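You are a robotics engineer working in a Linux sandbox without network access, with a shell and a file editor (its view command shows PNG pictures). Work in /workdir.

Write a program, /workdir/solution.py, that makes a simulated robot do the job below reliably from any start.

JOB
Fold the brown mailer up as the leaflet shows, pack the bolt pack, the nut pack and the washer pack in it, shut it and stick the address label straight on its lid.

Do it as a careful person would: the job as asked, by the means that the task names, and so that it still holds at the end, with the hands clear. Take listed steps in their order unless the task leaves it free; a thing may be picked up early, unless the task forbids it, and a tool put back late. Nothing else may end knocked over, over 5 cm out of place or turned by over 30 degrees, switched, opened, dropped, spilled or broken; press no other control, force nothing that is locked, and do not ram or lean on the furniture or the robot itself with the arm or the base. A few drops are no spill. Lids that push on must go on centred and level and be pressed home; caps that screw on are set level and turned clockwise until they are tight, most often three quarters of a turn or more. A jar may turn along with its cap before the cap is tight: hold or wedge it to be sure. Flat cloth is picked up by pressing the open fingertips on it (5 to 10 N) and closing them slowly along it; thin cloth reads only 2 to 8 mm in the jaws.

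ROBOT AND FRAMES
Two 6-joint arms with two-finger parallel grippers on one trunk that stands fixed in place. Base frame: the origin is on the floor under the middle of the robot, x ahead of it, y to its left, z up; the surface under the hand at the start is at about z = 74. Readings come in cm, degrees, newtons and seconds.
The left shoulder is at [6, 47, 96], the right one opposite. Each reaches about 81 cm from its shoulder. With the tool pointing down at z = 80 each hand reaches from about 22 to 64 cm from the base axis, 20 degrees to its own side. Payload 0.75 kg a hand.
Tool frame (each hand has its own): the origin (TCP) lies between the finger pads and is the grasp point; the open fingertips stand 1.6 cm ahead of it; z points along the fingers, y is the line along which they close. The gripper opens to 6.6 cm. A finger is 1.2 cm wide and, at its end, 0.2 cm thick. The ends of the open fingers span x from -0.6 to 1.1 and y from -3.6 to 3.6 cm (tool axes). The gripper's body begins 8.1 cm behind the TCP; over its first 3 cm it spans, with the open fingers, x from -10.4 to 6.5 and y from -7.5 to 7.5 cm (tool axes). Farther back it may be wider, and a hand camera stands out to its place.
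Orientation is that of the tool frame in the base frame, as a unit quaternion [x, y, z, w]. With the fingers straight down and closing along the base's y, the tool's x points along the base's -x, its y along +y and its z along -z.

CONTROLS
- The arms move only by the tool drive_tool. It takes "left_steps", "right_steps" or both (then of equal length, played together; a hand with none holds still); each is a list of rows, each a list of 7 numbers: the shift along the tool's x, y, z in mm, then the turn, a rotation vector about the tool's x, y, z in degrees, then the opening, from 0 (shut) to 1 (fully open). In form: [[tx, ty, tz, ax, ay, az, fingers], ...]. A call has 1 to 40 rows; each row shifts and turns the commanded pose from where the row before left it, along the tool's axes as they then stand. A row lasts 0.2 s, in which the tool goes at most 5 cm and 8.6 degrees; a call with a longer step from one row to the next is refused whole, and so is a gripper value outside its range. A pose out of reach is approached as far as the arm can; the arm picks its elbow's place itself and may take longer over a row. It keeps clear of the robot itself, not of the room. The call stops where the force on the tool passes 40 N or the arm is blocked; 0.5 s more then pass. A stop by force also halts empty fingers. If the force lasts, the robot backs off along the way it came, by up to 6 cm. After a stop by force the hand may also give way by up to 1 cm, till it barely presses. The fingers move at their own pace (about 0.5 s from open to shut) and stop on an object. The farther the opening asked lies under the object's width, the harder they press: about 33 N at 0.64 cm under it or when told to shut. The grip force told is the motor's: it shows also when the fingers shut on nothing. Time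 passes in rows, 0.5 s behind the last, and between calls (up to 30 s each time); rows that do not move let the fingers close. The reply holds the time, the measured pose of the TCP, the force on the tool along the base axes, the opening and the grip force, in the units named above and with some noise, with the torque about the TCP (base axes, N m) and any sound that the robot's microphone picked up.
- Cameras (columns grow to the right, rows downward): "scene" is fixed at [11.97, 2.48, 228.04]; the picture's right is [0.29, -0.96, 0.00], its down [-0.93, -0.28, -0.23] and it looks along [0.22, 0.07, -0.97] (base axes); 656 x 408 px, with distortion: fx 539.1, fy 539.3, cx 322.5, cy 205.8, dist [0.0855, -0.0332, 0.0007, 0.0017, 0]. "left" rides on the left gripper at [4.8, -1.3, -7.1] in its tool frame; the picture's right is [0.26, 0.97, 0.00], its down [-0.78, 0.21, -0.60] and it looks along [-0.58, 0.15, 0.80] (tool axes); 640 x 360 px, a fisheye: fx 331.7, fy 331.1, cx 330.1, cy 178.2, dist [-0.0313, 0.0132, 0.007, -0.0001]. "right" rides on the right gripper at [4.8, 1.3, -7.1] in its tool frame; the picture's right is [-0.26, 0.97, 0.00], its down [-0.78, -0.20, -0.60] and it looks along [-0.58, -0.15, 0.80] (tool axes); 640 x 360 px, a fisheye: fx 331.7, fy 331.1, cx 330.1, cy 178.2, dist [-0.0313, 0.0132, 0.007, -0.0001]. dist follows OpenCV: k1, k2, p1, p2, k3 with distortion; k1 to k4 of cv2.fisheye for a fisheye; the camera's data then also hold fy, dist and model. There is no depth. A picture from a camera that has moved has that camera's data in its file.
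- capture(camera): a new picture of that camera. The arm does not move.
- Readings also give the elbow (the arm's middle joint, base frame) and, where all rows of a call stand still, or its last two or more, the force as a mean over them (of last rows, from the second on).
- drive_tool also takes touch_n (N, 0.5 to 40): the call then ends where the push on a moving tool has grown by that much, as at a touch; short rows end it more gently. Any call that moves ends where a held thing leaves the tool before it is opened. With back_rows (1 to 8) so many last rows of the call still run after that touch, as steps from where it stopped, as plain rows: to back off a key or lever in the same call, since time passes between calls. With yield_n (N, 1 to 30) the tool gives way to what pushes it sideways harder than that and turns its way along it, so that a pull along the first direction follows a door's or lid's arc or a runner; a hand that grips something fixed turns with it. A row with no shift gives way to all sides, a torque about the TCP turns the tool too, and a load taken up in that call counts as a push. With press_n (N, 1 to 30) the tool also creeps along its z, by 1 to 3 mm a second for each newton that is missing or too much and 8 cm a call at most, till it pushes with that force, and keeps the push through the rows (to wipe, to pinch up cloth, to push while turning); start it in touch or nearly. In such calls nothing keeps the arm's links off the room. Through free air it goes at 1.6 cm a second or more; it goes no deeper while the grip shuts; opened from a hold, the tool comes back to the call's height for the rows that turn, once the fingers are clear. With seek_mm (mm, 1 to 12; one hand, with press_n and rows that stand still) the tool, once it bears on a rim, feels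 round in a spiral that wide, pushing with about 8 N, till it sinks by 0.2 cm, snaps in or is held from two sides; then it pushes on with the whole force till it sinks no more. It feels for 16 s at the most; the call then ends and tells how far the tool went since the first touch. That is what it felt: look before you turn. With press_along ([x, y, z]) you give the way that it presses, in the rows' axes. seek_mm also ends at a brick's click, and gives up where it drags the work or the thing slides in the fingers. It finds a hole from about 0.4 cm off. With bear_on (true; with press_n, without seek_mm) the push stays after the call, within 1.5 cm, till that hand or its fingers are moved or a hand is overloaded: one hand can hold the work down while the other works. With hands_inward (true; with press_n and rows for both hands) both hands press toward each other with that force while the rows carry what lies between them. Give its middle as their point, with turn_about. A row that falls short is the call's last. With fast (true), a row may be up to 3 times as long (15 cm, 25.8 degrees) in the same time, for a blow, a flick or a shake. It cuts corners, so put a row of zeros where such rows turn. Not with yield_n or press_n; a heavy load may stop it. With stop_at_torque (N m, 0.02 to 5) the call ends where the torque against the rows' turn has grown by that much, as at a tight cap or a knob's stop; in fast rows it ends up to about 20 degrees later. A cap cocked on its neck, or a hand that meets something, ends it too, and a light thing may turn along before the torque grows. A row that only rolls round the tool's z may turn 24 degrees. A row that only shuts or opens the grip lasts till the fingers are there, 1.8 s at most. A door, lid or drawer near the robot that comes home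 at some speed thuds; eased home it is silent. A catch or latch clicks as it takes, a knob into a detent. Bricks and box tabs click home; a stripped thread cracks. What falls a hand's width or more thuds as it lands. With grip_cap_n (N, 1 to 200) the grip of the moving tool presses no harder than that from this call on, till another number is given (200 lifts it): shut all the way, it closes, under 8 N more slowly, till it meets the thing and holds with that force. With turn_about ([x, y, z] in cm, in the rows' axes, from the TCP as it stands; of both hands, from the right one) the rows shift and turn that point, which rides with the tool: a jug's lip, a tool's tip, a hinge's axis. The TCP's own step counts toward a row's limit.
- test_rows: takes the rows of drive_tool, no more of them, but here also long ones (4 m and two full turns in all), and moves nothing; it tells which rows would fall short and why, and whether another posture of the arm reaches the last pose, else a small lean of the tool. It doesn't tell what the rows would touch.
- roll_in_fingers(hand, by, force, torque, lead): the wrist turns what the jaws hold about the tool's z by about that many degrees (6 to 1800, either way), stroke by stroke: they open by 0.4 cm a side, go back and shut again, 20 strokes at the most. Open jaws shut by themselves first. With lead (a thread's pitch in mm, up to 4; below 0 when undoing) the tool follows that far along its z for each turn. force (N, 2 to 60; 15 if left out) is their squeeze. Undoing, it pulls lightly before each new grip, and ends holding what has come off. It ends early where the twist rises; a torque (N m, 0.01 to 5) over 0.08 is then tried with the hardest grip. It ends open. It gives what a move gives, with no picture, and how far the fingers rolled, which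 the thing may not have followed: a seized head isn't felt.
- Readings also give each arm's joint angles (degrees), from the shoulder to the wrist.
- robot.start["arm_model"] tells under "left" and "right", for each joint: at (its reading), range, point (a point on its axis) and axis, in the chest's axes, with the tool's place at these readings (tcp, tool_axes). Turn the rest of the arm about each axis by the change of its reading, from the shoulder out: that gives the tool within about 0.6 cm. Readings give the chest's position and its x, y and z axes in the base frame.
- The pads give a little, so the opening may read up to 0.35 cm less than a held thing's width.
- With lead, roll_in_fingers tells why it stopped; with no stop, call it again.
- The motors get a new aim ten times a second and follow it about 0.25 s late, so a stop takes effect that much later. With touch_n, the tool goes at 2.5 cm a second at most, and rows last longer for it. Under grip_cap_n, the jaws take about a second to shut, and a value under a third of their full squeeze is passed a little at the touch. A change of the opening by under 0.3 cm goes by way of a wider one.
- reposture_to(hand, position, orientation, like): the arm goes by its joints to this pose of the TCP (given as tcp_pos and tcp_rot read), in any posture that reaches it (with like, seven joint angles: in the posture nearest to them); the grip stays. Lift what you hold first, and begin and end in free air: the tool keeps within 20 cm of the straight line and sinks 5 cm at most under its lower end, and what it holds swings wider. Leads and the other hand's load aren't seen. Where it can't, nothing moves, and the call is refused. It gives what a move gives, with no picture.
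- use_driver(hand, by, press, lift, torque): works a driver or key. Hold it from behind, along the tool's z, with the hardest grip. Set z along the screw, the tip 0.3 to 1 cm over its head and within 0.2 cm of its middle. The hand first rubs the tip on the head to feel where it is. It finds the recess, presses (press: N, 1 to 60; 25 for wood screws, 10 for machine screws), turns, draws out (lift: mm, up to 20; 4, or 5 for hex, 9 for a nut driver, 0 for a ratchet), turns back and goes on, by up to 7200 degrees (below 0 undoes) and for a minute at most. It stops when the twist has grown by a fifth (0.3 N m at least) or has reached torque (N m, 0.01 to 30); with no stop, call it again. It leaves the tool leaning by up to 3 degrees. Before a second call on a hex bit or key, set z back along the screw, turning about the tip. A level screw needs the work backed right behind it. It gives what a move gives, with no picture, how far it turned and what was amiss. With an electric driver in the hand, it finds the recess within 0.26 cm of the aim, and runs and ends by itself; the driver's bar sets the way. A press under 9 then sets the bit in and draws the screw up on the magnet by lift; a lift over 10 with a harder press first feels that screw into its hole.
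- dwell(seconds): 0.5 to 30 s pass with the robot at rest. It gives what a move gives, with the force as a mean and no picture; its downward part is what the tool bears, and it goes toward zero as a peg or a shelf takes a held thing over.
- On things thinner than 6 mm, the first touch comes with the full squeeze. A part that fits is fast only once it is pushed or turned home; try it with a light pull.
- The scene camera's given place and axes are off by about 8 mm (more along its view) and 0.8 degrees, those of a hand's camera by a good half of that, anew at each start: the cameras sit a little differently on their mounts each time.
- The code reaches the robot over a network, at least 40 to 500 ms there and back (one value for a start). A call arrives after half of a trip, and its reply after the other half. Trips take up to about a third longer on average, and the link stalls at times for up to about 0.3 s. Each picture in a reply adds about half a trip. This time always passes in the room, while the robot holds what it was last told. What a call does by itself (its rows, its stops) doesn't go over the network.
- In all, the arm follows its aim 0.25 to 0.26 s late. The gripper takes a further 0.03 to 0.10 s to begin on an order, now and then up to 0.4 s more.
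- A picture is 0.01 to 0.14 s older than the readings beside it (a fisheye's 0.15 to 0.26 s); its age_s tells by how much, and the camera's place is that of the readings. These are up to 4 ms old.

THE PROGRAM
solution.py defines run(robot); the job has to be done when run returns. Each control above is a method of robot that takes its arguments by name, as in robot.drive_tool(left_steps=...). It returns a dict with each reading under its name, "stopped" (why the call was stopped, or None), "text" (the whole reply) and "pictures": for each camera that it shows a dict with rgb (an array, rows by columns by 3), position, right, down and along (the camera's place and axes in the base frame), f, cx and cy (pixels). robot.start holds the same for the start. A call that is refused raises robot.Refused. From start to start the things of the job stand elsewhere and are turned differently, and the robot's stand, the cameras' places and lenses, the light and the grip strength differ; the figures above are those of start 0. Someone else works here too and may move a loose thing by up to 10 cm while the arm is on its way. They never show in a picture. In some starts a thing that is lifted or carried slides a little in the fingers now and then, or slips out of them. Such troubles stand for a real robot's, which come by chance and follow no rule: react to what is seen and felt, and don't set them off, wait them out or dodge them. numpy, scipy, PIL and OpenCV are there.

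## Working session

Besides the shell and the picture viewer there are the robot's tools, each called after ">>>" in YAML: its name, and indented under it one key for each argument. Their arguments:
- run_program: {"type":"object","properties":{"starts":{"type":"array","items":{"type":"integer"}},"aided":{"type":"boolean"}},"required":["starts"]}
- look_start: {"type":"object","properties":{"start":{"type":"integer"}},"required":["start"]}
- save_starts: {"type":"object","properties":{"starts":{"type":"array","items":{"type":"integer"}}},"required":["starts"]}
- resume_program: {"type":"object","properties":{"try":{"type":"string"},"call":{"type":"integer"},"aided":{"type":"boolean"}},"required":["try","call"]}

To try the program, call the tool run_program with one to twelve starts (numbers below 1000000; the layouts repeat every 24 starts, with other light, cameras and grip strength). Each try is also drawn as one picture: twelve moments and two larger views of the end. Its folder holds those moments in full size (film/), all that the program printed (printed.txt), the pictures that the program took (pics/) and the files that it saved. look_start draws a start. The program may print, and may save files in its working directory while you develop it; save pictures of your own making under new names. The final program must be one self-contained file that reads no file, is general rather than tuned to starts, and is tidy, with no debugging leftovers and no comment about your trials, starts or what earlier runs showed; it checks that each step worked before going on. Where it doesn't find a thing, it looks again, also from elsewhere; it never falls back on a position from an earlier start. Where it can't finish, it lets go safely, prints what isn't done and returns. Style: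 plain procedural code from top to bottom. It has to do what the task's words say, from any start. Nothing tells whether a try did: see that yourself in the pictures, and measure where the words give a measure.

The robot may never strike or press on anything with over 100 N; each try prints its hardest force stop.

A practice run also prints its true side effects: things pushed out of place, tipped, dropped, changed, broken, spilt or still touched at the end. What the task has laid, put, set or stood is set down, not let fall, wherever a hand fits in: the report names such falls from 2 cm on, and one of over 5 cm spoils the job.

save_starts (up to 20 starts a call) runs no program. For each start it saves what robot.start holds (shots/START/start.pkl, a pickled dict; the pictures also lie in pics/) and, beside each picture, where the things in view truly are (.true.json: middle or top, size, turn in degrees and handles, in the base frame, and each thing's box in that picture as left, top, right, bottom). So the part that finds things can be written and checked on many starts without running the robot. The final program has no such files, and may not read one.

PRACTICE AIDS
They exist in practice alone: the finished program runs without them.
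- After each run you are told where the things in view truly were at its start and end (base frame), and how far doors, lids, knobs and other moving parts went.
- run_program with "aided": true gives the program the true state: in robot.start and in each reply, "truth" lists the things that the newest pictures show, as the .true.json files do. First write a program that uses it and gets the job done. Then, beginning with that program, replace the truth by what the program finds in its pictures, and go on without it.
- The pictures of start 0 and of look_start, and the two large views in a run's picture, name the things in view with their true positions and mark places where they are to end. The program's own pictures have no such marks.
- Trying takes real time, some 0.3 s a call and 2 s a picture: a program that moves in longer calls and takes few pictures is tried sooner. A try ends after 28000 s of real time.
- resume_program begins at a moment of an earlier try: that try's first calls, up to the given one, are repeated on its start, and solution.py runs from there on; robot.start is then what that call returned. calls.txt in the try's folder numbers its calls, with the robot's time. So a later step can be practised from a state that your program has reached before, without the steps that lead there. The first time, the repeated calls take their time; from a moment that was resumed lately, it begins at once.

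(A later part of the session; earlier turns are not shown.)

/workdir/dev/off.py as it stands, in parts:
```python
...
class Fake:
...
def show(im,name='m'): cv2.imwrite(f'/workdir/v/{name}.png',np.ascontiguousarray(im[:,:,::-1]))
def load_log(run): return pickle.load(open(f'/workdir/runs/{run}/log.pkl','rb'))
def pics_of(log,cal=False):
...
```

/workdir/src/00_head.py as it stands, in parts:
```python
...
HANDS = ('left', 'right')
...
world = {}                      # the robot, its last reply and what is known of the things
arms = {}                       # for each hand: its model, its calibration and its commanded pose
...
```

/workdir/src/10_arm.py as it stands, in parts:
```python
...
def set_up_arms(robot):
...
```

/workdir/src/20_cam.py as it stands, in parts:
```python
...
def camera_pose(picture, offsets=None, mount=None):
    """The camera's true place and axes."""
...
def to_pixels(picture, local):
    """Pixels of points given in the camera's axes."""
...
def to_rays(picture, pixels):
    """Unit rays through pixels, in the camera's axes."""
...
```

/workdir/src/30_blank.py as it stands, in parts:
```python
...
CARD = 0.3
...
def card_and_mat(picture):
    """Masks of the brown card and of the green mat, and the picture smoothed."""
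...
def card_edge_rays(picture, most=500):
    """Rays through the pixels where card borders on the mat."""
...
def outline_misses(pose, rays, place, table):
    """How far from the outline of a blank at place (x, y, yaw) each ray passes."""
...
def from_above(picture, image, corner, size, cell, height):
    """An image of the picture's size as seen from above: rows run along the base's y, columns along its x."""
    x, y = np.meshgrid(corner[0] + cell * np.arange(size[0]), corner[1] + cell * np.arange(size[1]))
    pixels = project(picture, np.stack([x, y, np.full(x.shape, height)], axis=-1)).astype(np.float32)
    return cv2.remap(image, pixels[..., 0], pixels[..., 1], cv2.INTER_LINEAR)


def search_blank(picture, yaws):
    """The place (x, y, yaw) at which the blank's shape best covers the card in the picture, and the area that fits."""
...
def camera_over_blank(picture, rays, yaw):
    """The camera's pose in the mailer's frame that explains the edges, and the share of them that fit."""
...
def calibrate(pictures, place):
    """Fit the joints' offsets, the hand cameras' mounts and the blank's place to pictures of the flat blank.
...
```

```bash
cd /workdir; cat src/20_cam.py src/30_blank.py; cat mk.sh dev/devlib.py dev/common.py dev/off.py dev/e6.py
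```

```text
# ---------------------------------------------------------------- cameras

def look(camera):
    """A new picture, with the arm's readings if the camera rides on a hand."""
    picture = dict(world['robot'].capture(camera=camera)['pictures'][camera], camera=camera)
    if camera in HANDS:
        picture['q'] = read_joints(camera)
    return picture


def camera_pose(picture, offsets=None, mount=None):
    """The camera's true place and axes."""
    p = np.array(picture['position'], float)
    R = Rotation.from_matrix(np.column_stack([picture['right'], picture['down'], picture['along']])).as_matrix()
    camera = picture['camera']
    if mount is None:
        mount = arms[camera]['mount'] if camera in HANDS else world.get('scene mount', np.zeros(6))
    p, R = p + R @ mount[:3], R @ spin(mount[3:])
    if camera in HANDS:
        offsets = arms[camera]['offsets'] if offsets is None else offsets
        read_p, read_R = chain(camera, picture['q'])[2:]
        true_p, true_R = chain(camera, picture['q'] + offsets)[2:]
        turn = true_R @ read_R.T
        p, R = true_p + turn @ (p - read_p), turn @ R
    return p, R


def to_pixels(picture, local):
    """Pixels of points given in the camera's axes."""
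    d = picture['dist']
    x, y, z = local[..., 0], local[..., 1], local[..., 2]
    if picture['model'] == 'fisheye':
        r = np.hypot(x, y) + 1e-9
        t = np.minimum(np.arctan2(r, z), 1.5)
        k = t * (1 + t ** 2 * (d[0] + t ** 2 * (d[1] + t ** 2 * (d[2] + t ** 2 * d[3])))) / r
        u, v = x * k, y * k
    else:
        x, y = x / np.maximum(z, 1.0), y / np.maximum(z, 1.0)
        r2 = np.minimum(x * x + y * y, 1.2)
        k = 1 + r2 * (d[0] + r2 * (d[1] + r2 * d[4]))
        u = x * k + 2 * d[2] * x * y + d[3] * (r2 + 2 * x * x)
        v = y * k + d[2] * (r2 + 2 * y * y) + 2 * d[3] * x * y
    return np.stack([u * picture['f'] + picture['cx'], v * picture['fy'] + picture['cy']], axis=-1)


def project(picture, points):
    p, R = camera_pose(picture)
    return to_pixels(picture, (np.asarray(points, float) - p) @ R)


def to_rays(picture, pixels):
    """Unit rays through pixels, in the camera's axes."""
    K = np.array([[picture['f'], 0, picture['cx']], [0, picture['fy'], picture['cy']], [0, 0, 1]])
    undistort = cv2.fisheye.undistortPoints if picture['model'] == 'fisheye' else cv2.undistortPoints
    flat = undistort(np.asarray(pixels, float).reshape(-1, 1, 2), K, np.array(picture['dist'], float)).reshape(-1, 2)
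    rays = np.c_[flat, np.ones(len(flat))]
    return rays / np.linalg.norm(rays, axis=1, keepdims=True)


def on_plane(pose, rays, height):
    """Where a camera's rays meet the level plane at this height."""
    along = rays @ pose[1].T
    return pose[0] + along * ((height - pose[0][2]) / np.minimum(along[:, 2], -0.05))[:, None]


# ---------------------------------------------------------------- the flat blank

CARD = 0.3
HALF_OUTLINE = [
    (0, -9.13), (0.5, -9.26), (0.87, -9.63), (1.02, -10.15), (8.25, -10.15), (8.25, -9.97), (10.5, -9.8), (12.92, -8.4),
    (12.92, -5.9), (12.55, -5.45), (12.55, -5.32), (13.58, -5.32), (13.58, -4.92), (19.05, -4.62), (19.05, -1.0),
    (19.32, -0.85), (19.32, 0.85), (19.05, 1.0), (19.05, 4.62), (13.58, 4.92), (13.58, 5.32), (12.55, 5.32),
    (12.55, 5.45), (12.92, 5.9), (12.92, 8.4), (10.5, 9.8), (8.25, 9.97), (8.25, 10.15), (7.6, 10.25), (8.2, 10.45),
    (8.9, 10.87), (9.7, 11.6), (10.6, 12.9), (11.25, 14.0), (11.6, 14.85), (11.6, 18.13), (7.5, 19.47), (7.5, 20.15),
    (7.07, 20.15), (7.07, 22.7), (6.85, 23.4), (6.4, 24.0), (5.8, 24.37), (5.1, 24.5), (0, 24.5)]
OUTLINE = np.array(HALF_OUTLINE + [(-x, y) for x, y in HALF_OUTLINE[-2:0:-1]])


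def outline_distances():
    """Signed distance from the blank's outline and its two slots, on a grid of 20 cells a cm."""
    inside = np.zeros((1400, 1400), np.uint8)
    slot = np.array([(7.72, -1.05), (8.1, -1.05), (8.1, 1.05), (7.72, 1.05)])
    for shape, value in ((OUTLINE, 1), (slot, 0), (-slot, 0)):
        cv2.fillPoly(inside, [np.round((shape + [35, 28]) * 320).astype(np.int32)], value, cv2.LINE_8, 4)
    return np.where(inside > 0, 1.0 - distance_transform_edt(inside), distance_transform_edt(1 - inside)) / 20


OUTLINE_DISTANCES = outline_distances()


def card_and_mat(picture):
    """Masks of the brown card and of the green mat, and the picture smoothed."""
    smooth = cv2.GaussianBlur(picture['rgb'].astype(np.float32), (0, 0), 0.8)
    r, g, b = np.moveaxis(smooth, 2, 0)
    total = r + g + b + 1
    card = ((r - g) / total > 0.035) & ((g - b) / total > 0.025) & (total > 150)
    mat = ((g - r) / total > 0.04) & (g > b) & (total > 100)
    return card, mat, smooth


def card_edge_rays(picture, most=500):
    """Rays through the pixels where card borders on the mat."""
    card, mat, smooth = card_and_mat(picture)
    redness = smooth[..., 0] - smooth[..., 1]
    gx, gy = cv2.Sobel(redness, cv2.CV_32F, 1, 0) / 8, cv2.Sobel(redness, cv2.CV_32F, 0, 1) / 8
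    slope = np.hypot(gx, gy)
    y, x = np.nonzero(slope > 3)
    peak = slope[y, x]
    nx, ny = gx[y, x] / peak, gy[y, x] / peak
    before, after = (map_coordinates(slope, [y + s * ny, x + s * nx], order=1) for s in (-1, 1))
    good = (peak >= before) & (peak > after)
    for s, mask in ((3, card), (-3, mat)):
        good &= map_coordinates(mask.astype(np.uint8), [y + s * ny, x + s * nx], order=0) > 0
    shift = 0.5 * (before - after) / np.minimum(before - 2 * peak + after, -1e-6)
    pixels = np.c_[x + shift * nx, y + shift * ny][good]
    if not len(pixels):
        return np.zeros((0, 3))
    return to_rays(picture, pixels[::1 + len(pixels) // most])


def outline_misses(pose, rays, place, table):
    """How far from the outline of a blank at place (x, y, yaw) each ray passes."""
    turn = spin(place[2] * EZ)
    misses = []
    for height in (table, table + CARD):
        local = (on_plane(pose, rays, height) - [place[0], place[1], 0]) @ turn
        misses.append(map_coordinates(OUTLINE_DISTANCES, [(local[:, 1] + 28) * 20, (local[:, 0] + 35) * 20],
                                      order=1, mode='nearest'))
    return np.minimum(*misses)


def from_above(picture, image, corner, size, cell, height):
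    """An image of the picture's size as seen from above: rows run along the base's y, columns along its x."""
    x, y = np.meshgrid(corner[0] + cell * np.arange(size[0]), corner[1] + cell * np.arange(size[1]))
    pixels = project(picture, np.stack([x, y, np.full(x.shape, height)], axis=-1)).astype(np.float32)
    return cv2.remap(image, pixels[..., 0], pixels[..., 1], cv2.INTER_LINEAR)


def search_blank(picture, yaws):
    """The place (x, y, yaw) at which the blank's shape best covers the card in the picture, and the area that fits."""
    card, mat, _ = card_and_mat(picture)
    corner, cell, half = np.array([-12.0, -62.0]), 0.5, 58
    votes = from_above(picture, card.astype(np.float32) - 1.5 * mat, corner, (210, 240), cell, world['table'] + CARD)
    best = (0.0, None)
    for yaw in yaws:
        shape = np.zeros((2 * half + 1, 2 * half + 1), np.uint8)
        cv2.fillPoly(shape, [np.round((OUTLINE @ spin(yaw * EZ)[:2, :2].T / cell + half) * 16).astype(np.int32)], 1, cv2.LINE_8, 4)
        rim = cv2.dilate(shape, np.ones((7, 7), np.uint8)) - shape
        score = cv2.matchTemplate(votes.astype(np.float32), shape.astype(np.float32) - 0.6 * rim.astype(np.float32), cv2.TM_CCORR)
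        _, top, _, where = cv2.minMaxLoc(score)
        if top * cell ** 2 > best[0]:
            best = (top * cell ** 2, np.r_[corner + cell * (np.array(where) + half), yaw])
    return best[1], best[0]


def camera_over_blank(picture, rays, yaw):
    """The camera's pose in the mailer's frame that explains the edges, and the share of them that fit."""
    place = search_blank(picture, yaw + np.arange(-12, 13, 4))[0] if len(rays) > 60 else None
    if place is None:
        return None, 0.0
    p, R = camera_pose(picture)
    target = on_plane((p, R), rays, world['table']).mean(axis=0)

    def pose(x):
        return target + spin(x[3:]) @ (p - target) + x[:3], spin(x[3:]) @ R

    def misses(x):
        return outline_misses(pose(x), rays, place, world['table'])

    x = robust_fit(misses, np.zeros(6), [1, 1, 1, 4, 4, 4], [1, 1, 0.6, 0.6, 0.4, 0.3, 0.2, 0.1, 0.1, 0.07], weight=0.1)
    back = spin(-place[2] * EZ)
    return (back @ (pose(x)[0] - [place[0], place[1], 0]), back @ pose(x)[1]), np.mean(np.abs(misses(x)) < 0.15)


def calibrate(pictures, place):
    """Fit the joints' offsets, the hand cameras' mounts and the blank's place to pictures of the flat blank.

    Returns the place and, for each picture, the share of its edges that fit."""
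    rays = [card_edge_rays(picture, 300) for picture in pictures]
    seen = [camera_over_blank(picture, r, place[2]) for picture, r in zip(pictures, rays)]
    used = [k for k, (_, share) in enumerate(seen) if share > 0.7]
    if not used:
        return place, np.zeros(len(pictures))
    spread = np.r_[np.tile([2, 0.8, 0.8, 4, 2, 4, 0.4, 0.4, 0.4, 0.4, 0.4, 0.4], 2), 50, 50, 50, 0.03]

    def pose(x, k):
        first = 12 * HANDS.index(pictures[k]['camera'])
        return camera_pose(pictures[k], x[first:first + 6], x[first + 6:first + 12])

    def pose_misses(x, k):
        (p, R), (seen_p, seen_R), turn = pose(x, k), seen[k][0], spin((place[2] + x[26]) * EZ)
        return np.r_[p - turn @ seen_p - [place[0] + x[24], place[1] + x[25], x[27]], 0.3 * spin_of(R @ (turn @ seen_R).T)]

    def edge_misses(x, k):
        return outline_misses(pose(x, k), rays[k], place + x[24:27], world['table'] + x[27])

    x = robust_fit(lambda x: np.concatenate([pose_misses(x, k) for k in used]), np.zeros(28), spread, [2, 0.6, 0.3, 0.15])
    x = robust_fit(lambda x: np.concatenate([edge_misses(x, k) for k in used]), x, spread, [0.15, 0.1, 0.07],
                   centre=np.zeros(28), weight=0.03)
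    shares = np.array([np.mean(np.abs(edge_misses(x, k)) < 0.15) if k in used else 0.0 for k in range(len(pictures))])
    for k, hand in enumerate(HANDS):
        arm = arms[hand]
        arm['aim'] = arm['aim'] + x[12 * k:12 * k + 6] - arm['offsets']
        arm.update(offsets=x[12 * k:12 * k + 6], mount=x[12 * k + 6:12 * k + 12])
    world['table'] += x[27]
    return place + x[24:27], shares


#!/bin/bash
# mk.sh experiment.py [try/checkpoint]
cd /workdir; cat src/[0-8]*.py dev/devlib.py dev/common.py dev/$1 > solution.py
[ -n "$2" ] && echo "RESUME='$2'" >> solution.py
python3 -c "import ast;ast.parse(open('solution.py').read())"; date
# ================================================================ development only
import pickle, sys, time, os, traceback
np.set_printoptions(precision=2, suppress=True, linewidth=200)
OUT = open('out.txt', 'w', buffering=1) if 'runs' in os.getcwd() else sys.stdout
def say(*a): print(*a, file=OUT)
class Proxy:
    def __init__(s, robot, n=0):
        s.robot = robot; s.start = robot.start; s.Refused = robot.Refused; s.n = n
        s.log = [dict(name='start', k={}, r=robot.start, n=n)]; s.truth = robot.start.get('truth')
    def __getattr__(s, name):
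        def f(**k):
            r = getattr(s.robot, name)(**k); s.n += 1
            s.log.append(dict(name=name, k=k, r=r, n=s.n, aim={h: arms[h].get('aim') for h in arms}, cal={h: (arms[h]['offsets'], arms[h]['mount']) for h in arms},
                              world={a: b for a, b in world.items() if a not in ('robot', 'reply')}))
            if r.get('truth'): s.truth = r['truth']
            extra = [l for l in r['text'].split('\n') if not l.startswith(('clock', 'left', 'right', 'chest', 'taken', 'stops so far'))]
            if extra: say('   >>', s.n, extra)
            return r
        return f
def check(name):
    pickle.dump((world['robot'].n, arms, {k: v for k, v in world.items() if k != 'robot'}), open(name + '.ck', 'wb'))
    say('CHECK', name, 'call', world['robot'].n, 't', world['reply']['clock'])
def thing(n):
    for t in world['robot'].truth or []:
        if t['name'] == n: return t
def angles():
    return ' '.join(''.join(w[0] for w in t['name'][13:].split()) + '=%.0f' % t['now'] for t in sorted(world['robot'].truth or [], key=lambda t: t['name']) if 'now' in t)
def true_place():
    t = thing('brown mailer'); a = t['yaw']
    w = thing('brown mailer inside')
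    return np.array([t['centre'][0], t['centre'][1], a], float)
def note(tag, *hands):
    t = thing('brown mailer')
    s = ' '.join('%s lag%s F%s g%.2f' % (h[0], lag(h), world['reply'][h + '_ft_force'], finger_gap(h)) for h in hands)
    say(world['robot'].n, 't%.0f' % world['reply']['clock'], tag, s, '|', (t['centre'], t['yaw'], t['tilt']) if t else '', angles())
def run(robot):
    if RESUME:
        n, a, w = pickle.load(open('/workdir/runs/' + RESUME + '.ck', 'rb'))
        px = Proxy(robot, n); arms.update(a); world.update(w); world['robot'] = px
    else:
        px = Proxy(robot)
    try: main(px)
    except Exception: say(traceback.format_exc()); print(traceback.format_exc()[-300:])
    finally: pickle.dump(px.log, open('log.pkl', 'wb'))
RESUME = None
def mp(x, y, z):
    c = world['place']; return spin(c[2] * EZ) @ np.array([x, y, z], float) + [c[0], c[1], world['table']]
def mR(R): return spin(world['place'][2] * EZ) @ R
DOWN = frame(-EZ, EY)
def park(h):
    s = 1 if h == 'left' else -1
    q = solve(h, np.array([30, s * 33, 101.]), spin(-s * 30 * EZ) @ DOWN, [30, 0, 95, 0, 80, 0])
    return swing_route(h, q, FULL_GAP)
def views(h, centre):
    s = 1 if h == 'left' else -1
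    out = []
    for roll, tilt, side, dist in ((-20, 10, 0, 27), (40, 5, 22, 26), (95, 25, -10, 30), (115, 30, 5, 26), (30, 15, -28, 27)):
        arm_dir = unit(np.r_[centre[:2] - [6, 47 * s], 0])
        across = np.cross(EZ, arm_dir)
        R = spin(arm_dir * side * s) @ spin(-across * tilt) @ frame(-EZ, spin(s * (roll - 50) * EZ) @ across * 1.0)
        R = R if True else R
        al = R @ [-.58, .15 * s, .8]
        eye = centre - al * dist; p = eye - R @ [4.8, -1.3 * s, -7.1]
        q = solve(h, p, R, [50, 30, 80, 0, 60, 0])
        say(h, p, q)
        if q is not None and p[2] > 82: out.append(q)
    return out

def calib(robot):
    set_up_arms(robot)
    world['place'] = true_place()
    play({h: park(h) for h in HANDS}); note('park', *HANDS)
    pics = []
    for h in HANDS:
        for q in views(h, mp(0, 4, 0)):
            play({h: swing_route(h, q) + [(q, 1.0)]}); note('view', h); pics.append(look(h))
        play({h: park(h)})
    t = time.time()
    place, shares = calibrate(pics, world['place'] + [1, -1, 1])
    say(place, world['place'], world['table'], np.array(shares), time.time() - t, [(arms[h]['offsets'], arms[h]['mount']) for h in HANDS])
    world['place'] = place
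def at(R, local, x, y, z, gap=None):
    R = mR(R); return (mp(x, y, z) - R @ np.array(local, float), R, gap)
def swing(h, pose, q0=None):
    q = solve(h, pose[0], pose[1], arms[h]['aim'] if q0 is None else q0)
    say('swing', h, q)
    play({h: swing_route(h, q, pose[2])})
def tip(h, local=(0.25, 0, 1.6)):
    p, R = tool_pose(h); c = world['place']
    return spin(-c[2] * EZ) @ (p + R @ np.array(local) - [c[0], c[1], world['table']])
def camto(h, eye, target, up):
    s = 1 if h == 'right' else -1
    Rc = Rotation.from_matrix(np.column_stack([[-.26*s,.97,0],[-.78,-.2*s,-.6],[-.58,-.15*s,.8]])).as_matrix()
    R = frame(np.array(target, float) - eye, np.array(up, float)) @ Rc.T
    return (np.array(eye) - R @ [4.8, 1.3 * s, -7.1], R, None)
# offline: load the library with a saved start
import pickle, glob, sys, numpy as np
src=''.join(open(f).read() for f in sorted(glob.glob('/workdir/src/[0-8]*.py')))+open('/workdir/dev/devlib.py').read()
exec(compile(src,'lib','exec'),globals())
class Fake:
    def __init__(s,start): s.start=start; s.Refused=Exception
    def reposture_to(s,**k): return s.start
def load_start(n): set_up_arms(Fake(pickle.load(open(f'/workdir/shots/{n}/start.pkl','rb'))))
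def load_ck(name):
    n,a,w=pickle.load(open('/workdir/runs/'+name+'.ck','rb')); arms.update(a); world.update(w)
def show(im,name='m'): cv2.imwrite(f'/workdir/v/{name}.png',np.ascontiguousarray(im[:,:,::-1]))
def load_log(run): return pickle.load(open(f'/workdir/runs/{run}/log.pkl','rb'))
def pics_of(log,cal=False):
    out=[]; last=log[0]['r']
    for l in log:
        if l['name']=='capture':
            c=l['k']['camera']; p=dict(l['r']['pictures'][c],camera=c,n=l['n'],truth=l['r'].get('truth'),cal=l['cal'],world=l['world'],reply=last)
            if c in HANDS:
                world['reply']=last; p['q']=read_joints(c)
            out.append(p)
        elif l['name']!='test_rows': last=l['r']
    return out
def main(robot):
    calib(robot); check('cal')
    # pictures of the other gripper
    swing('right', (np.array([38, -9, 90.]), DOWN, 0)); settle('right'); note('r', 'right')
    swing('left', camto('left', [38, 10, 91], [38, -9, 95], [0, 0, 1])); settle('left'); note('l', 'left'); look('left')
    swing('right', (np.array([38, -9, 90.]), frame(-EZ, EX), 0)); settle('right'); look('left')
    swing('left', camto('left', [38, 20, 91], [38, -9, 98], [0, 0, 1])); settle('left'); look('left')
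    swing('right', (np.array([38, -9, 90.]), DOWN, 0)); settle('right'); look('left')
    play({h: park(h) for h in HANDS}); look('scene')
    # holder
    RL = frame([sind(40), 0, -cosd(40)], EY); c = (0.85, 0, 1.6)
    swing('left', at(RL, c, -6, 0, 6, 0))
    move('left', [at(RL, c, -6, 0, 1.3)], 6); note('above', 'left'); settle('left'); note('settled', 'left')
    for z in (0.8, 0.5, 0.3, 0.1, -0.1, -0.4):
        move('left', [at(RL, c, -6, 0, z)], 2); note('z%.1f' % z, 'left'); say(tip('left', c))
    check('held')
    RR = frame([-0.3, sind(30), -cosd(30)], -EY); c = (0.55, 3.3, 1.6)
    swing('right', at(RR, c, 5, -11.3, 6, 6.6))
    move('right', [at(RR, c, 5, -11.3, 1.2)], 6); note('above', 'right'); settle('right'); note('settled', 'right')
    for z in (0.6, 0.3, 0.1, -0.1):
        move('right', [at(RR, c, 5, -11.3, z)], 2); note('z%.1f' % z, 'right'); say(tip('right', c))
    look('right')
    for y in (-10.4, -10.0, -9.7):
        move('right', [at(RR, c, 5, y, 0.05)], 2); note('y%.1f' % y, 'right'); say(tip('right', c))
    def arc(a, r): return at(RR, c, 5, -5.15 - r * cosd(a), 0.15 + r * sind(a))
    for a, r in ((5, 4.55), (10, 4.5), (20, 4.4), (30, 4.2), (45, 4.0)):
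        move('right', [arc(a, r)], 2); note('a%d' % a, 'right'); say(tip('right', c))
    look('right'); look('left')
    move('right', [arc(30, 4.0), arc(15, 4.3)], 2); note('back', 'right')
    move('right', [arc(a, 4.0) for a in (30, 45, 60, 75, 90)], 3); note('90', 'right'); look('right')
    move('right', [arc(a, 4.0) for a in (75, 60, 45)], 3); note('back', 'right')
    move('right', [arc(a, 4.0) for a in (60, 75, 90, 105, 120)], 3); note('120', 'right')
    move('right', [arc(a, 4.0) for a in (105, 90, 75, 60)], 3); note('back', 'right')
    move('right', [arc(a, 4.0) for a in (75, 90, 105, 120, 135, 150)], 3); note('150', 'right'); look('scene')
    move('right', [arc(a, 4.0) for a in (135, 120, 105, 90, 75, 60)], 3); note('back', 'right')
    world['reply'] = robot.dwell(seconds=10); note('dwell'); look('right')
```

```bash
cd /workdir; cat runs/007_start20/out.txt | cut -c1-220 | head -40; cat > /tmp/a.py <<'E'
exec(open('/workdir/dev/off.py').read())
log=load_log('007_start20'); set_up_arms(Fake(log[0]['r']))
P=pics_of(log)
ims=[p['rgb'] for p in P if p['camera']!='scene'][:9]
while len(ims)<9: ims.append(ims[0]*0)
show(np.vstack([np.hstack(ims[i:i+3]) for i in (0,3,6)]))
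E
python3 /tmp/a.py
```

```text
3 t4 park l lag[-0.13  0.11  0.  ] F[4.9, -5.1, 2.4] g6.59 r lag[-0.08 -0.09  0.08] F[4.2, 3.7, 1.6] g6.59 | ([40.9, -0.7, 74.1], -88.0, 0) lfe=-0 liw=0 low=-0 lwt=-0 rbe=0 rfe=-0 riw=0 row=-0 rwt=-0
left [46.55 12.06 87.19] [ 40.08  34.71  75.59   2.07  59.89 -81.57]
left [33.23  5.05 85.51] [ 65.82  36.2   78.89 -24.44  67.72  14.04]
left [29.73  4.04 88.26] [ 58.84  18.48 104.82  10.85  30.89  47.25]
left [30.71 -1.09 83.92] [ 67.38  30.73  95.15 -26.49  28.8  100.76]
left [40.52 14.62 83.29] [ 30.63  31.21  96.24  39.47  54.01 -60.6 ]
4 t7 view l lag[-0.01 -0.04  0.08] F[-8.8, 8.3, 0.0] g6.59 | ([40.9, -0.7, 74.1], -88.0, 0) bw=-0 fw=0 lbe=0 lfe=-0 liw=0 llw=0 low=-0 lwt=-0 l=-0 tf=-0
6 t10 view l lag[-0.21  0.02 -0.06] F[1.7, -1.5, 1.8] g6.59 | ([40.9, -0.7, 74.1], -88.0, 0) bw=-0 fw=0 lbe=0 lfe=-0 liw=0 low=-0 lwt=-0 rfe=-0 row=-0 rwt=-0
8 t13 view l lag[-0.17 -0.    0.11] F[4.5, -7.9, -3.0] g6.59 | ([40.9, -0.7, 74.1], -88.0, 0) bw=-0 fw=0 lbe=0 lfe=-0 liw=0 low=-0 lwt=-0 rfe=-0 row=-0 rwt=-0
10 t14 view l lag[-0.14  0.19  0.19] F[-2.2, 7.0, 2.4] g6.59 | ([40.9, -0.7, 74.1], -88.0, 0) bw=-0 fw=0 lfe=-0 low=-0 lwt=-0 rbe=0 rfe=-0 riw=0 row=-0 rwt=-0
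12 t18 view l lag[-0.24  0.1  -0.42] F[4.8, -3.4, 0.0] g6.59 | ([40.9, -0.7, 74.1], -88.0, 0) bw=-0 fw=0 lbe=0 lfe=-0 liw=0 llw=0 low=-0 lwt=-0 l=-0 row=-0
right [ 46.4  -13.19  87.19] [ 39.23  33.09  78.47   2.13  58.65 -81.83]
right [33.16 -6.03 85.51] [ 65.41  34.7   81.65 -24.64  66.67  14.83]
right [29.67 -4.98 88.26] [ 58.33  17.16 106.93  10.98  30.11  47.19]
right [30.71  0.14 83.92] [ 67.01  29.48  97.46 -27.59  27.97 102.21]
right [ 40.34 -15.68  83.29] [ 29.57  30.04  98.42  39.87  53.45 -61.69]
15 t24 view r lag[ 0.05 -0.19  0.13] F[-8.3, -7.9, 0.7] g6.59 | ([40.9, -0.7, 74.1], -88.0, 0) bw=-0 fw=0 l=-0 rbe=0 rfe=-0 riw=0 rlw=0 row=-0 rwt=-0
17 t27 view r lag[0.11 0.06 0.25] F[0.4, 0.2, 1.7] g6.59 | ([40.9, -0.7, 74.1], -88.0, 0) bw=-0 fw=0 lfe=-0 low=-0 lwt=-0 rbe=0 rfe=-0 riw=0 row=-0 rwt=-0
19 t30 view r lag[ 0.12 -0.06  0.08] F[3.8, 6.2, -3.1] g6.59 | ([40.9, -0.7, 74.1], -88.0, 0) bw=-0 fw=0 lfe=-0 low=-0 lwt=-0 rbe=0 rfe=-0 riw=0 row=-0 rwt=-0
21 t32 view r lag[0.12 0.12 0.03] F[-2.2, -8.8, 1.2] g6.59 | ([40.9, -0.7, 74.1], -88.0, 0) bw=-0 fw=0 lbe=0 lfe=-0 liw=0 low=-0 lwt=-0 rfe=-0 row=-0 rwt=-0
23 t36 view r lag[-0.13 -0.17 -0.07] F[-1.5, -0.2, 2.3] g6.59 | ([40.9, -0.7, 74.1], -88.0, 0) bw=-0 fw=0 l=-0 rbe=0 rfe=-0 riw=0 rlw=0 row=-0 rwt=-0
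[ 40.29   0.96 -88.46] [ 40.9  -0.7 -88. ] 71.66897177125746 [0.26 0.03 0.01 0.1  0.   0.09 0.29 0.31 0.15 0.9 ] 4.551718711853027 [(array([-6.34, -1.65, -0.44, -4.23,  1.66, -0.01]), array([-3.13,  3.34,  7.17,  0.07, -
CHECK cal call 25 t 38.0
swing right [49.88 31.82 74.4   0.03 73.82 49.82]
29 t47 r r lag[ 0.03  0.01 -0.02] F[8.2, 6.7, -1.3] g0.00 | ([40.9, -0.7, 74.1], -88.0, 0) bw=-0 fw=0 lfe=-0 low=-0 rbe=0 rfe=-0 riw=0 rlw=0 row=-0 rwt=-0
swing left [  40.55   27.14  102.29   94.07   43.7  -136.6 ]
31 t54 l l lag[0.06 0.01 0.04] F[-3.1, 5.2, 2.9] g6.59 | ([40.9, -0.7, 74.1], -88.0, 0) bw=-0 fw=0 lfe=-0 low=-0 lwt=-0 rbe=0 rfe=-0 riw=0 row=-0 rwt=-0
swing right [ 49.89  31.78  74.47   0.03  73.72 139.83]
swing left [  28.13   19.4   116.87   92.84   54.24 -146.05]
swing right [49.88 31.82 74.4   0.03 73.82 49.82]
swing left [  38.47   36.38  100.44   65.56   32.7  -104.07]
49 t78 above l lag[ 0.97 -0.97  3.39] F[-9.5, 13.0, 30.2] g0.00 | ([41.8, -2.1, 74.2], -88.0, 0) bw=-0 fw=0 lbe=0 lfe=0 liw=-0 low=0 lwt=-0 rfe=0 row=0 rwt=-0
   >> 50 ['stops so far: 1, the hardest at 47 N', 'stopped in row 2 (left hand): the force on the tool passed its limit at 47 N (the readings are from after the stop); the commanded pose is now the measured one']
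50 t79 settled l lag[0. 0. 0.] F[2.7, -2.5, -0.9] g0.00 | ([41.9, -2.1, 74.2], -88.0, 0) bw=-0 fw=0 lbe=0 lfe=0 liw=-0 low=0 lwt=-0 rfe=0 row=0 rwt=0
   >> 51 ['stops so far: 1, the hardest at 47 N']
51 t82 z0.8 l lag[ 1.2  -1.08  3.91] F[-5.1, 9.7, 27.7] g0.00 | ([41.9, -2.1, 74.2], -88.0, 0) bw=-0 fw=0 lbe=0 lfe=0 liw=-0 low=0 lwt=-0 rfe=0 row=0 rwt=0
[-4.77  1.25  4.74]
   >> 52 ['stops so far: 1, the hardest at 47 N']
52 t83 z0.5 l lag[ 1.32 -1.23  4.17] F[-10.4, 13.5, 28.0] g0.00 | ([42.0, -2.3, 74.2], -88.0, 0) bw=-0 fw=0 lbe=0 lfe=0 liw=-0 low=0 lwt=-0 rfe=0 row=0 rwt=0
[-4.62  1.37  4.7 ]
```

View /workdir/v/m.png

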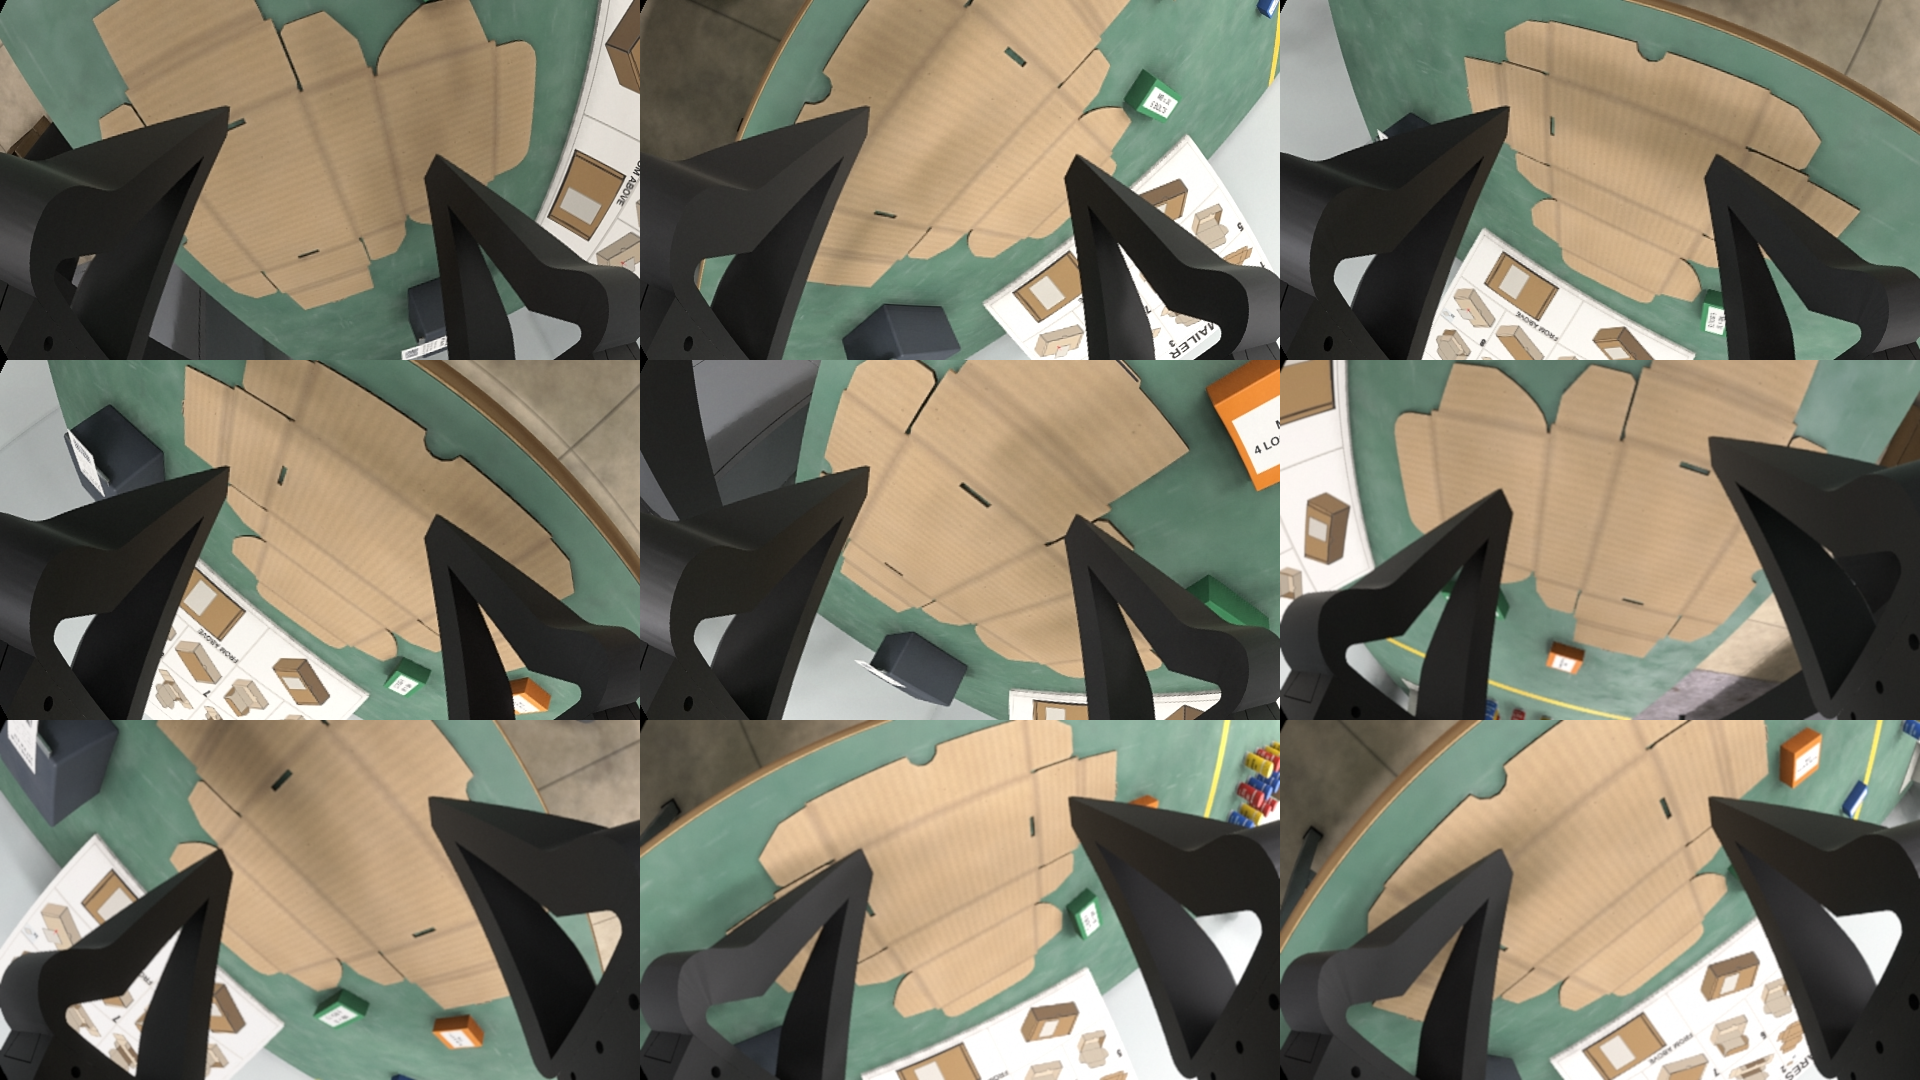

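```bash
cd /workdir; cat > /tmp/a.py <<'E'
exec(open('/workdir/dev/off.py').read())
log=load_log('007_start20'); set_up_arms(Fake(log[0]['r']))
P=[p for p in pics_of(log) if p['camera']!='scene'][:10]
ims=[]
for p in P[:6]:
    card,mat,sm=card_and_mat(p)
    im=(p['rgb']*0.5).astype(np.uint8); im[card]=(200,120,60); im[mat]=(0,120,0)
    r=card_edge_rays(p,5000); px=to_pixels(p,r).round().astype(int)
    for u,v in px: cv2.circle(im,(int(u),int(v)),1,(255,255,255),-1)
    print(len(r), sm[card].mean(0), sm[mat].mean(0))
    ims.append(im)
show(np.vstack([np.hstack(ims[i:i+3]) for i in (0,3)]))
E
python3 /tmp/a.py
```

```text
1242 [160.05 135.5  104.1 ] [ 89.55 114.35  98.81]
1122 [191.   162.32 126.28] [110.58 142.51 122.89]
1481 [175.14 148.66 115.49] [100.77 130.05 112.1 ]
1569 [173.63 146.75 113.49] [ 94.7  121.66 104.71]
1093 [192.23 160.95 124.04] [ 92.75 120.9  103.17]
1215 [184.12 155.64 122.95] [114.14 139.95 125.14]
```

View /workdir/v/m.png

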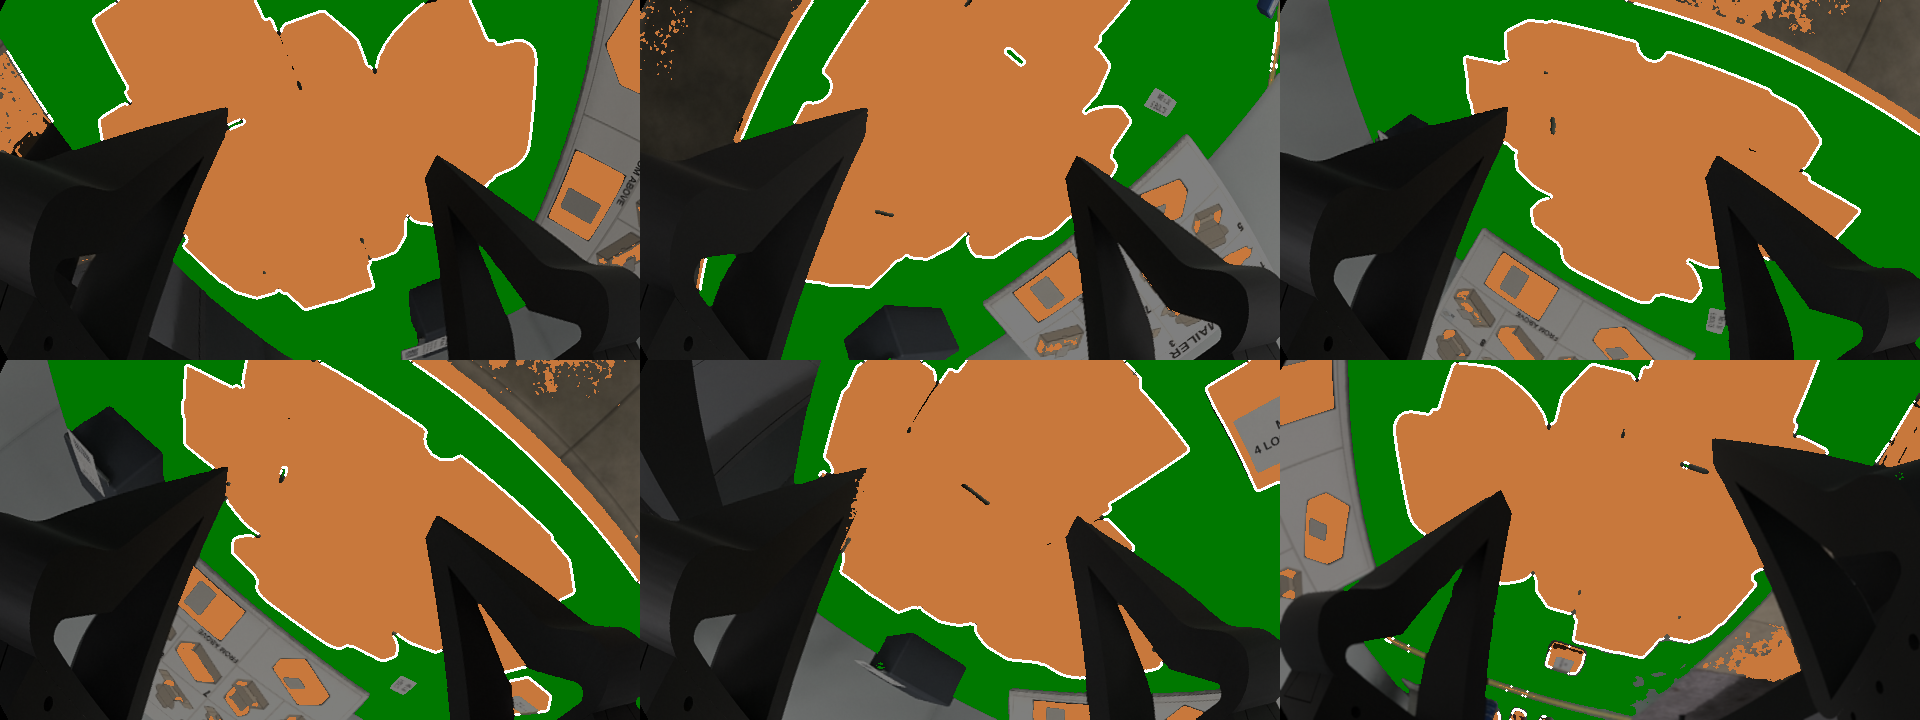

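```bash
cd /workdir; python3 - <<'E'
s=open('src/30_blank.py').read()
s=s.replace('''def card_edge_rays(picture, most=500):
    """Rays through the pixels where card borders on the mat."""
    card, mat, smooth = card_and_mat(picture)
''','''def blank_only(picture, card, place):
    """Those patches of the card mask that lie mostly on a blank near this place."""
    count, patches = cv2.connectedComponents(cv2.erode(card.astype(np.uint8), np.ones((3, 3), np.uint8)))
    y, x = np.nonzero(patches[::4, ::4])
    if not len(x):
        return card
    misses = outline_misses(camera_pose(picture), to_rays(picture, 4 * np.c_[x, y]), place, world['table'])
    which = patches[4 * y, 4 * x]
    size = np.bincount(which, minlength=count)
    keep = (np.bincount(which, misses < 1.0, minlength=count) > 0.6 * size) & (size > 0.15 * size.max())
    return cv2.dilate(keep[patches].astype(np.uint8), np.ones((3, 3), np.uint8)) > 0


def card_edge_rays(picture, place, most=500):
    """Rays through the pixels where the blank borders on the mat."""
    card, mat, smooth = card_and_mat(picture)
    card = blank_only(picture, card, place)
''')
s=s.replace('''def search_blank(picture, yaws):''','''def search_blank(picture, yaws, near=None):''')
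s=s.replace('''    corner, cell, half = np.array([-12.0, -62.0]), 0.5, 58
    votes = from_above(picture, card.astype(np.float32) - 1.5 * mat, corner, (210, 240), cell, world['table'] + CARD)
''','''    corner, size, cell, half = np.array([-12.0, -62.0]), (210, 240), 0.5, 58
    if near is not None:
        card, corner, size = blank_only(picture, card, near), near[:2] - cell * (half + 14), (2 * half + 29, 2 * half + 29)
    votes = from_above(picture, card.astype(np.float32) - 1.5 * mat, corner, size, cell, world['table'] + CARD)
''')
s=s.replace("def camera_over_blank(picture, rays, yaw):","def camera_over_blank(picture, rays, near):")
s=s.replace("search_blank(picture, yaw + np.arange(-12, 13, 4))[0]","search_blank(picture, near[2] + np.arange(-12, 13, 4), near)[0]")
s=s.replace("card_edge_rays(picture, 300)","card_edge_rays(picture, place, 300)").replace("camera_over_blank(picture, r, place[2])","camera_over_blank(picture, r, place)")
open('src/30_blank.py','w').write(s)
E
cat > /tmp/a.py <<'E'
exec(open('/workdir/dev/off.py').read())
log=load_log('007_start20'); set_up_arms(Fake(log[0]['r']))
P=[p for p in pics_of(log) if p['camera']!='scene'][:10]
for d in ([1,-1,1],[-2.5,2,-3],[2,2.5,3]):
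    set_up_arms(Fake(log[0]['r']))
    t=time.time()
    pl=np.array([40.9,-.7,-88])+d
    print([round(camera_over_blank(p,card_edge_rays(p,pl,300),pl)[1],2) for p in P])
    print(calibrate(P,pl),world['table'],time.time()-t)
    print([(arms[h]['offsets'], arms[h]['mount']) for h in HANDS])
E
python3 /tmp/a.py
```

```text
[np.float64(1.0), np.float64(0.62), np.float64(1.0), np.float64(1.0), np.float64(0.39), np.float64(1.0), np.float64(1.0), np.float64(1.0), np.float64(1.0), np.float64(0.96)]
(array([ 41.59,  -0.66, -88.67]), array([1.  , 0.  , 0.99, 1.  , 0.  , 1.  , 0.83, 0.85, 1.  , 0.97])) 74.00277953296508 2.5649642944335938
[(array([ 1.58,  0.09, -0.23, -3.61, -1.85,  2.36]), array([ 0.06, -0.43, -0.23,  0.3 ,  0.1 ,  0.03])), (array([ 0.16,  0.43, -0.85, -0.91, -0.43,  1.11]), array([ 0.08,  0.44, -0.09, -0.01,  0.11,  0.08]))]
[np.float64(1.0), np.float64(0.62), np.float64(1.0), np.float64(1.0), np.float64(0.97), np.float64(1.0), np.float64(1.0), np.float64(1.0), np.float64(1.0), np.float64(0.96)]
(array([ 41.54,  -0.64, -88.64]), array([1.  , 0.  , 1.  , 1.  , 1.  , 1.  , 0.84, 0.86, 1.  , 0.97])) 74.00278034575706 2.346896171569824
[(array([ 1.59,  0.06, -0.17, -3.57, -1.86,  2.38]), array([ 0.05, -0.44, -0.24,  0.3 ,  0.09,  0.02])), (array([ 0.21,  0.43, -0.85, -0.91, -0.43,  1.13]), array([ 0.08,  0.44, -0.1 , -0.  ,  0.11,  0.08]))]
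[np.float64(1.0), np.float64(0.68), np.float64(1.0), np.float64(1.0), np.float64(0.98), np.float64(1.0), np.float64(1.0), np.float64(1.0), np.float64(1.0), np.float64(0.96)]
(array([ 41.54,  -0.73, -88.69]), array([1.  , 0.  , 0.99, 1.  , 1.  , 1.  , 0.88, 0.88, 1.  , 0.97])) 74.00315062014712 2.4881300926208496
[(array([ 1.62,  0.02, -0.18, -3.51, -1.88,  2.31]), array([ 0.05, -0.46, -0.19,  0.3 ,  0.12,  0.05])), (array([ 0.16,  0.41, -0.76, -0.92, -0.46,  1.13]), array([ 0.09,  0.46, -0.13,  0.02,  0.12,  0.09]))]
```

```bash
cd /workdir; sed -i 's/swing_route(h, q) + \[(q, 1.0)\]/swing_route(h, q) + [(q, 1.0)] * 3/' dev/common.py; ./mk.sh e6.py
```

```text
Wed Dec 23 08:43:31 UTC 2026
```

>>> run_program:
  starts: [20]
  aided: true

```text
start 20: the program ran to its end; ended at 135 s after 89 calls; force stops 0; side effects: sp box is still touched; picture: runs/008_start20/film.png
truly, at the start (base frame, cm): brown mailer middle [40.9, -0.7, 74.1], turned -88.0 degrees; bolt pack middle [57.6, 14.9, 75.0], turned 19.0 degrees; brown mailer inside top [41.3, -0.7, 74.3], turned -88.0 degrees; nut pack middle [45.2, 23.0, 74.9], turned 88.0 degrees; washer pack middle [64.6, 41.4, 74.9], turned 117.0 degrees; address label middle [50.4, -29.4, 81.5], turned -93.0 degrees; brown mailer right front ear middle [33.7, -11.4, 74.1], turned to -0.0 degrees (shut 90.0, open 0.0); brown mailer front wall middle [33.3, -0.9, 74.1], turned to 0.0 degrees (shut 90.0, open 0.0); brown mailer left front ear middle [33.1, 9.5, 74.1], turned to -0.0 degrees (shut 90.0, open 0.0); brown mailer right outer wall middle [41.2, -11.8, 74.1], turned to -0.0 degrees (shut 90.0, open 0.0); brown mailer left inner wall middle [40.4, 16.0, 74.1], turned to 0.0 degrees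 (shut 90.0, open 0.0); brown mailer left wall top middle [40.5, 13.2, 74.1], turned to -0.0 degrees (shut 90.0, open 0.0); brown mailer right wall top middle [41.3, -14.6, 74.1], turned to -0.0 degrees (shut 90.0, open 0.0); brown mailer left outer wall middle [40.6, 10.4, 74.1], turned to -0.0 degrees (shut 90.0, open 0.0); brown mailer right inner wall middle [41.3, -17.4, 74.1], turned to 0.0 degrees (shut 90.0, open 0.0); brown mailer right back ear middle [48.7, -11.0, 74.1], turned to 0.0 degrees (shut 90.0, open 0.0)
truly, at the end (base frame, cm): brown mailer middle [41.3, -1.3, 74.1], turned -88.0 degrees; bolt pack middle [57.6, 14.9, 75.0], turned 19.0 degrees; brown mailer inside top [41.7, -1.3, 74.3], turned -88.0 degrees; washer pack middle [64.6, 41.4, 74.9], turned 117.0 degrees; address label middle [50.4, -29.4, 81.5], turned -93.0 degrees; brown mailer left outer wall middle [40.8, 9.8, 74.2], turned to 0.0 degrees (shut 90.0, open 0.0); brown mailer left wall top middle [40.7, 12.6, 74.2], turned to -0.0 degrees (shut 90.0, open 0.0); brown mailer front wall middle [33.7, -1.6, 74.2], turned to 0.1 degrees (shut 90.0, open 0.0); brown mailer right front ear middle [34.3, -12.1, 74.2], turned to -0.0 degrees (shut 90.0, open 0.0); brown mailer left back ear middle [48.4, 9.5, 74.2], turned to 0.0 degrees (shut 90.0, open 0.0); brown mailer left front ear middle [33.4, 8.8, 74.2], turned to 0.0 degrees (shut 90.0, open 0.0); brown mailer back wall middle [49.0, -1.0, 74.1], turned to 0.0 degrees (shut 90.0, open 0.0); brown mailer right outer wall middle [41.8, -12.4, 74.2], turned to 0.0 degrees (shut 90.0, open 0.0); brown mailer left inner wall middle [40.6, 15.4, 74.2], turned to -0.0 degrees (shut 90.0, open 0.0); brown mailer right wall top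 middle [41.9, -15.2, 74.2], turned to -0.0 degrees (shut 90.0, open 0.0); brown mailer right inner wall middle [42.1, -18.0, 74.2], turned to -0.0 degrees (shut 90.0, open 0.0)
truly, parts that move: brown mailer right front ear turns from 90 (shut) to 0 (open) degrees: -0 at the start, -0 to -0 on the way, -0 at the end; brown mailer front wall turns from 90 (shut) to 0 (open) degrees: 0 at the start, 0 to 0.1 on the way, 0.1 at the end; brown mailer left front ear turns from 90 (shut) to 0 (open) degrees: -0 at the start, -0 to -0 on the way, 0 at the end; brown mailer right outer wall turns from 90 (shut) to 0 (open) degrees: -0 at the start, -0 to -0 on the way, 0 at the end; brown mailer left inner wall turns from 90 (shut) to 0 (open) degrees: 0 at the start, 0 to 0 on the way, -0 at the end; brown mailer left wall top turns from 90 (shut) to 0 (open) degrees: -0 at the start, -0 to -0 on the way, -0 at the end; brown mailer right wall top turns from 90 (shut) to 0 (open) degrees: -0 at the start, -0 to -0 on the way, -0 at the end; brown mailer left outer wall turns from 90 (shut) to 0 (open) degrees: -0 at the start, -0 to -0 on the way, 0 at the end
```

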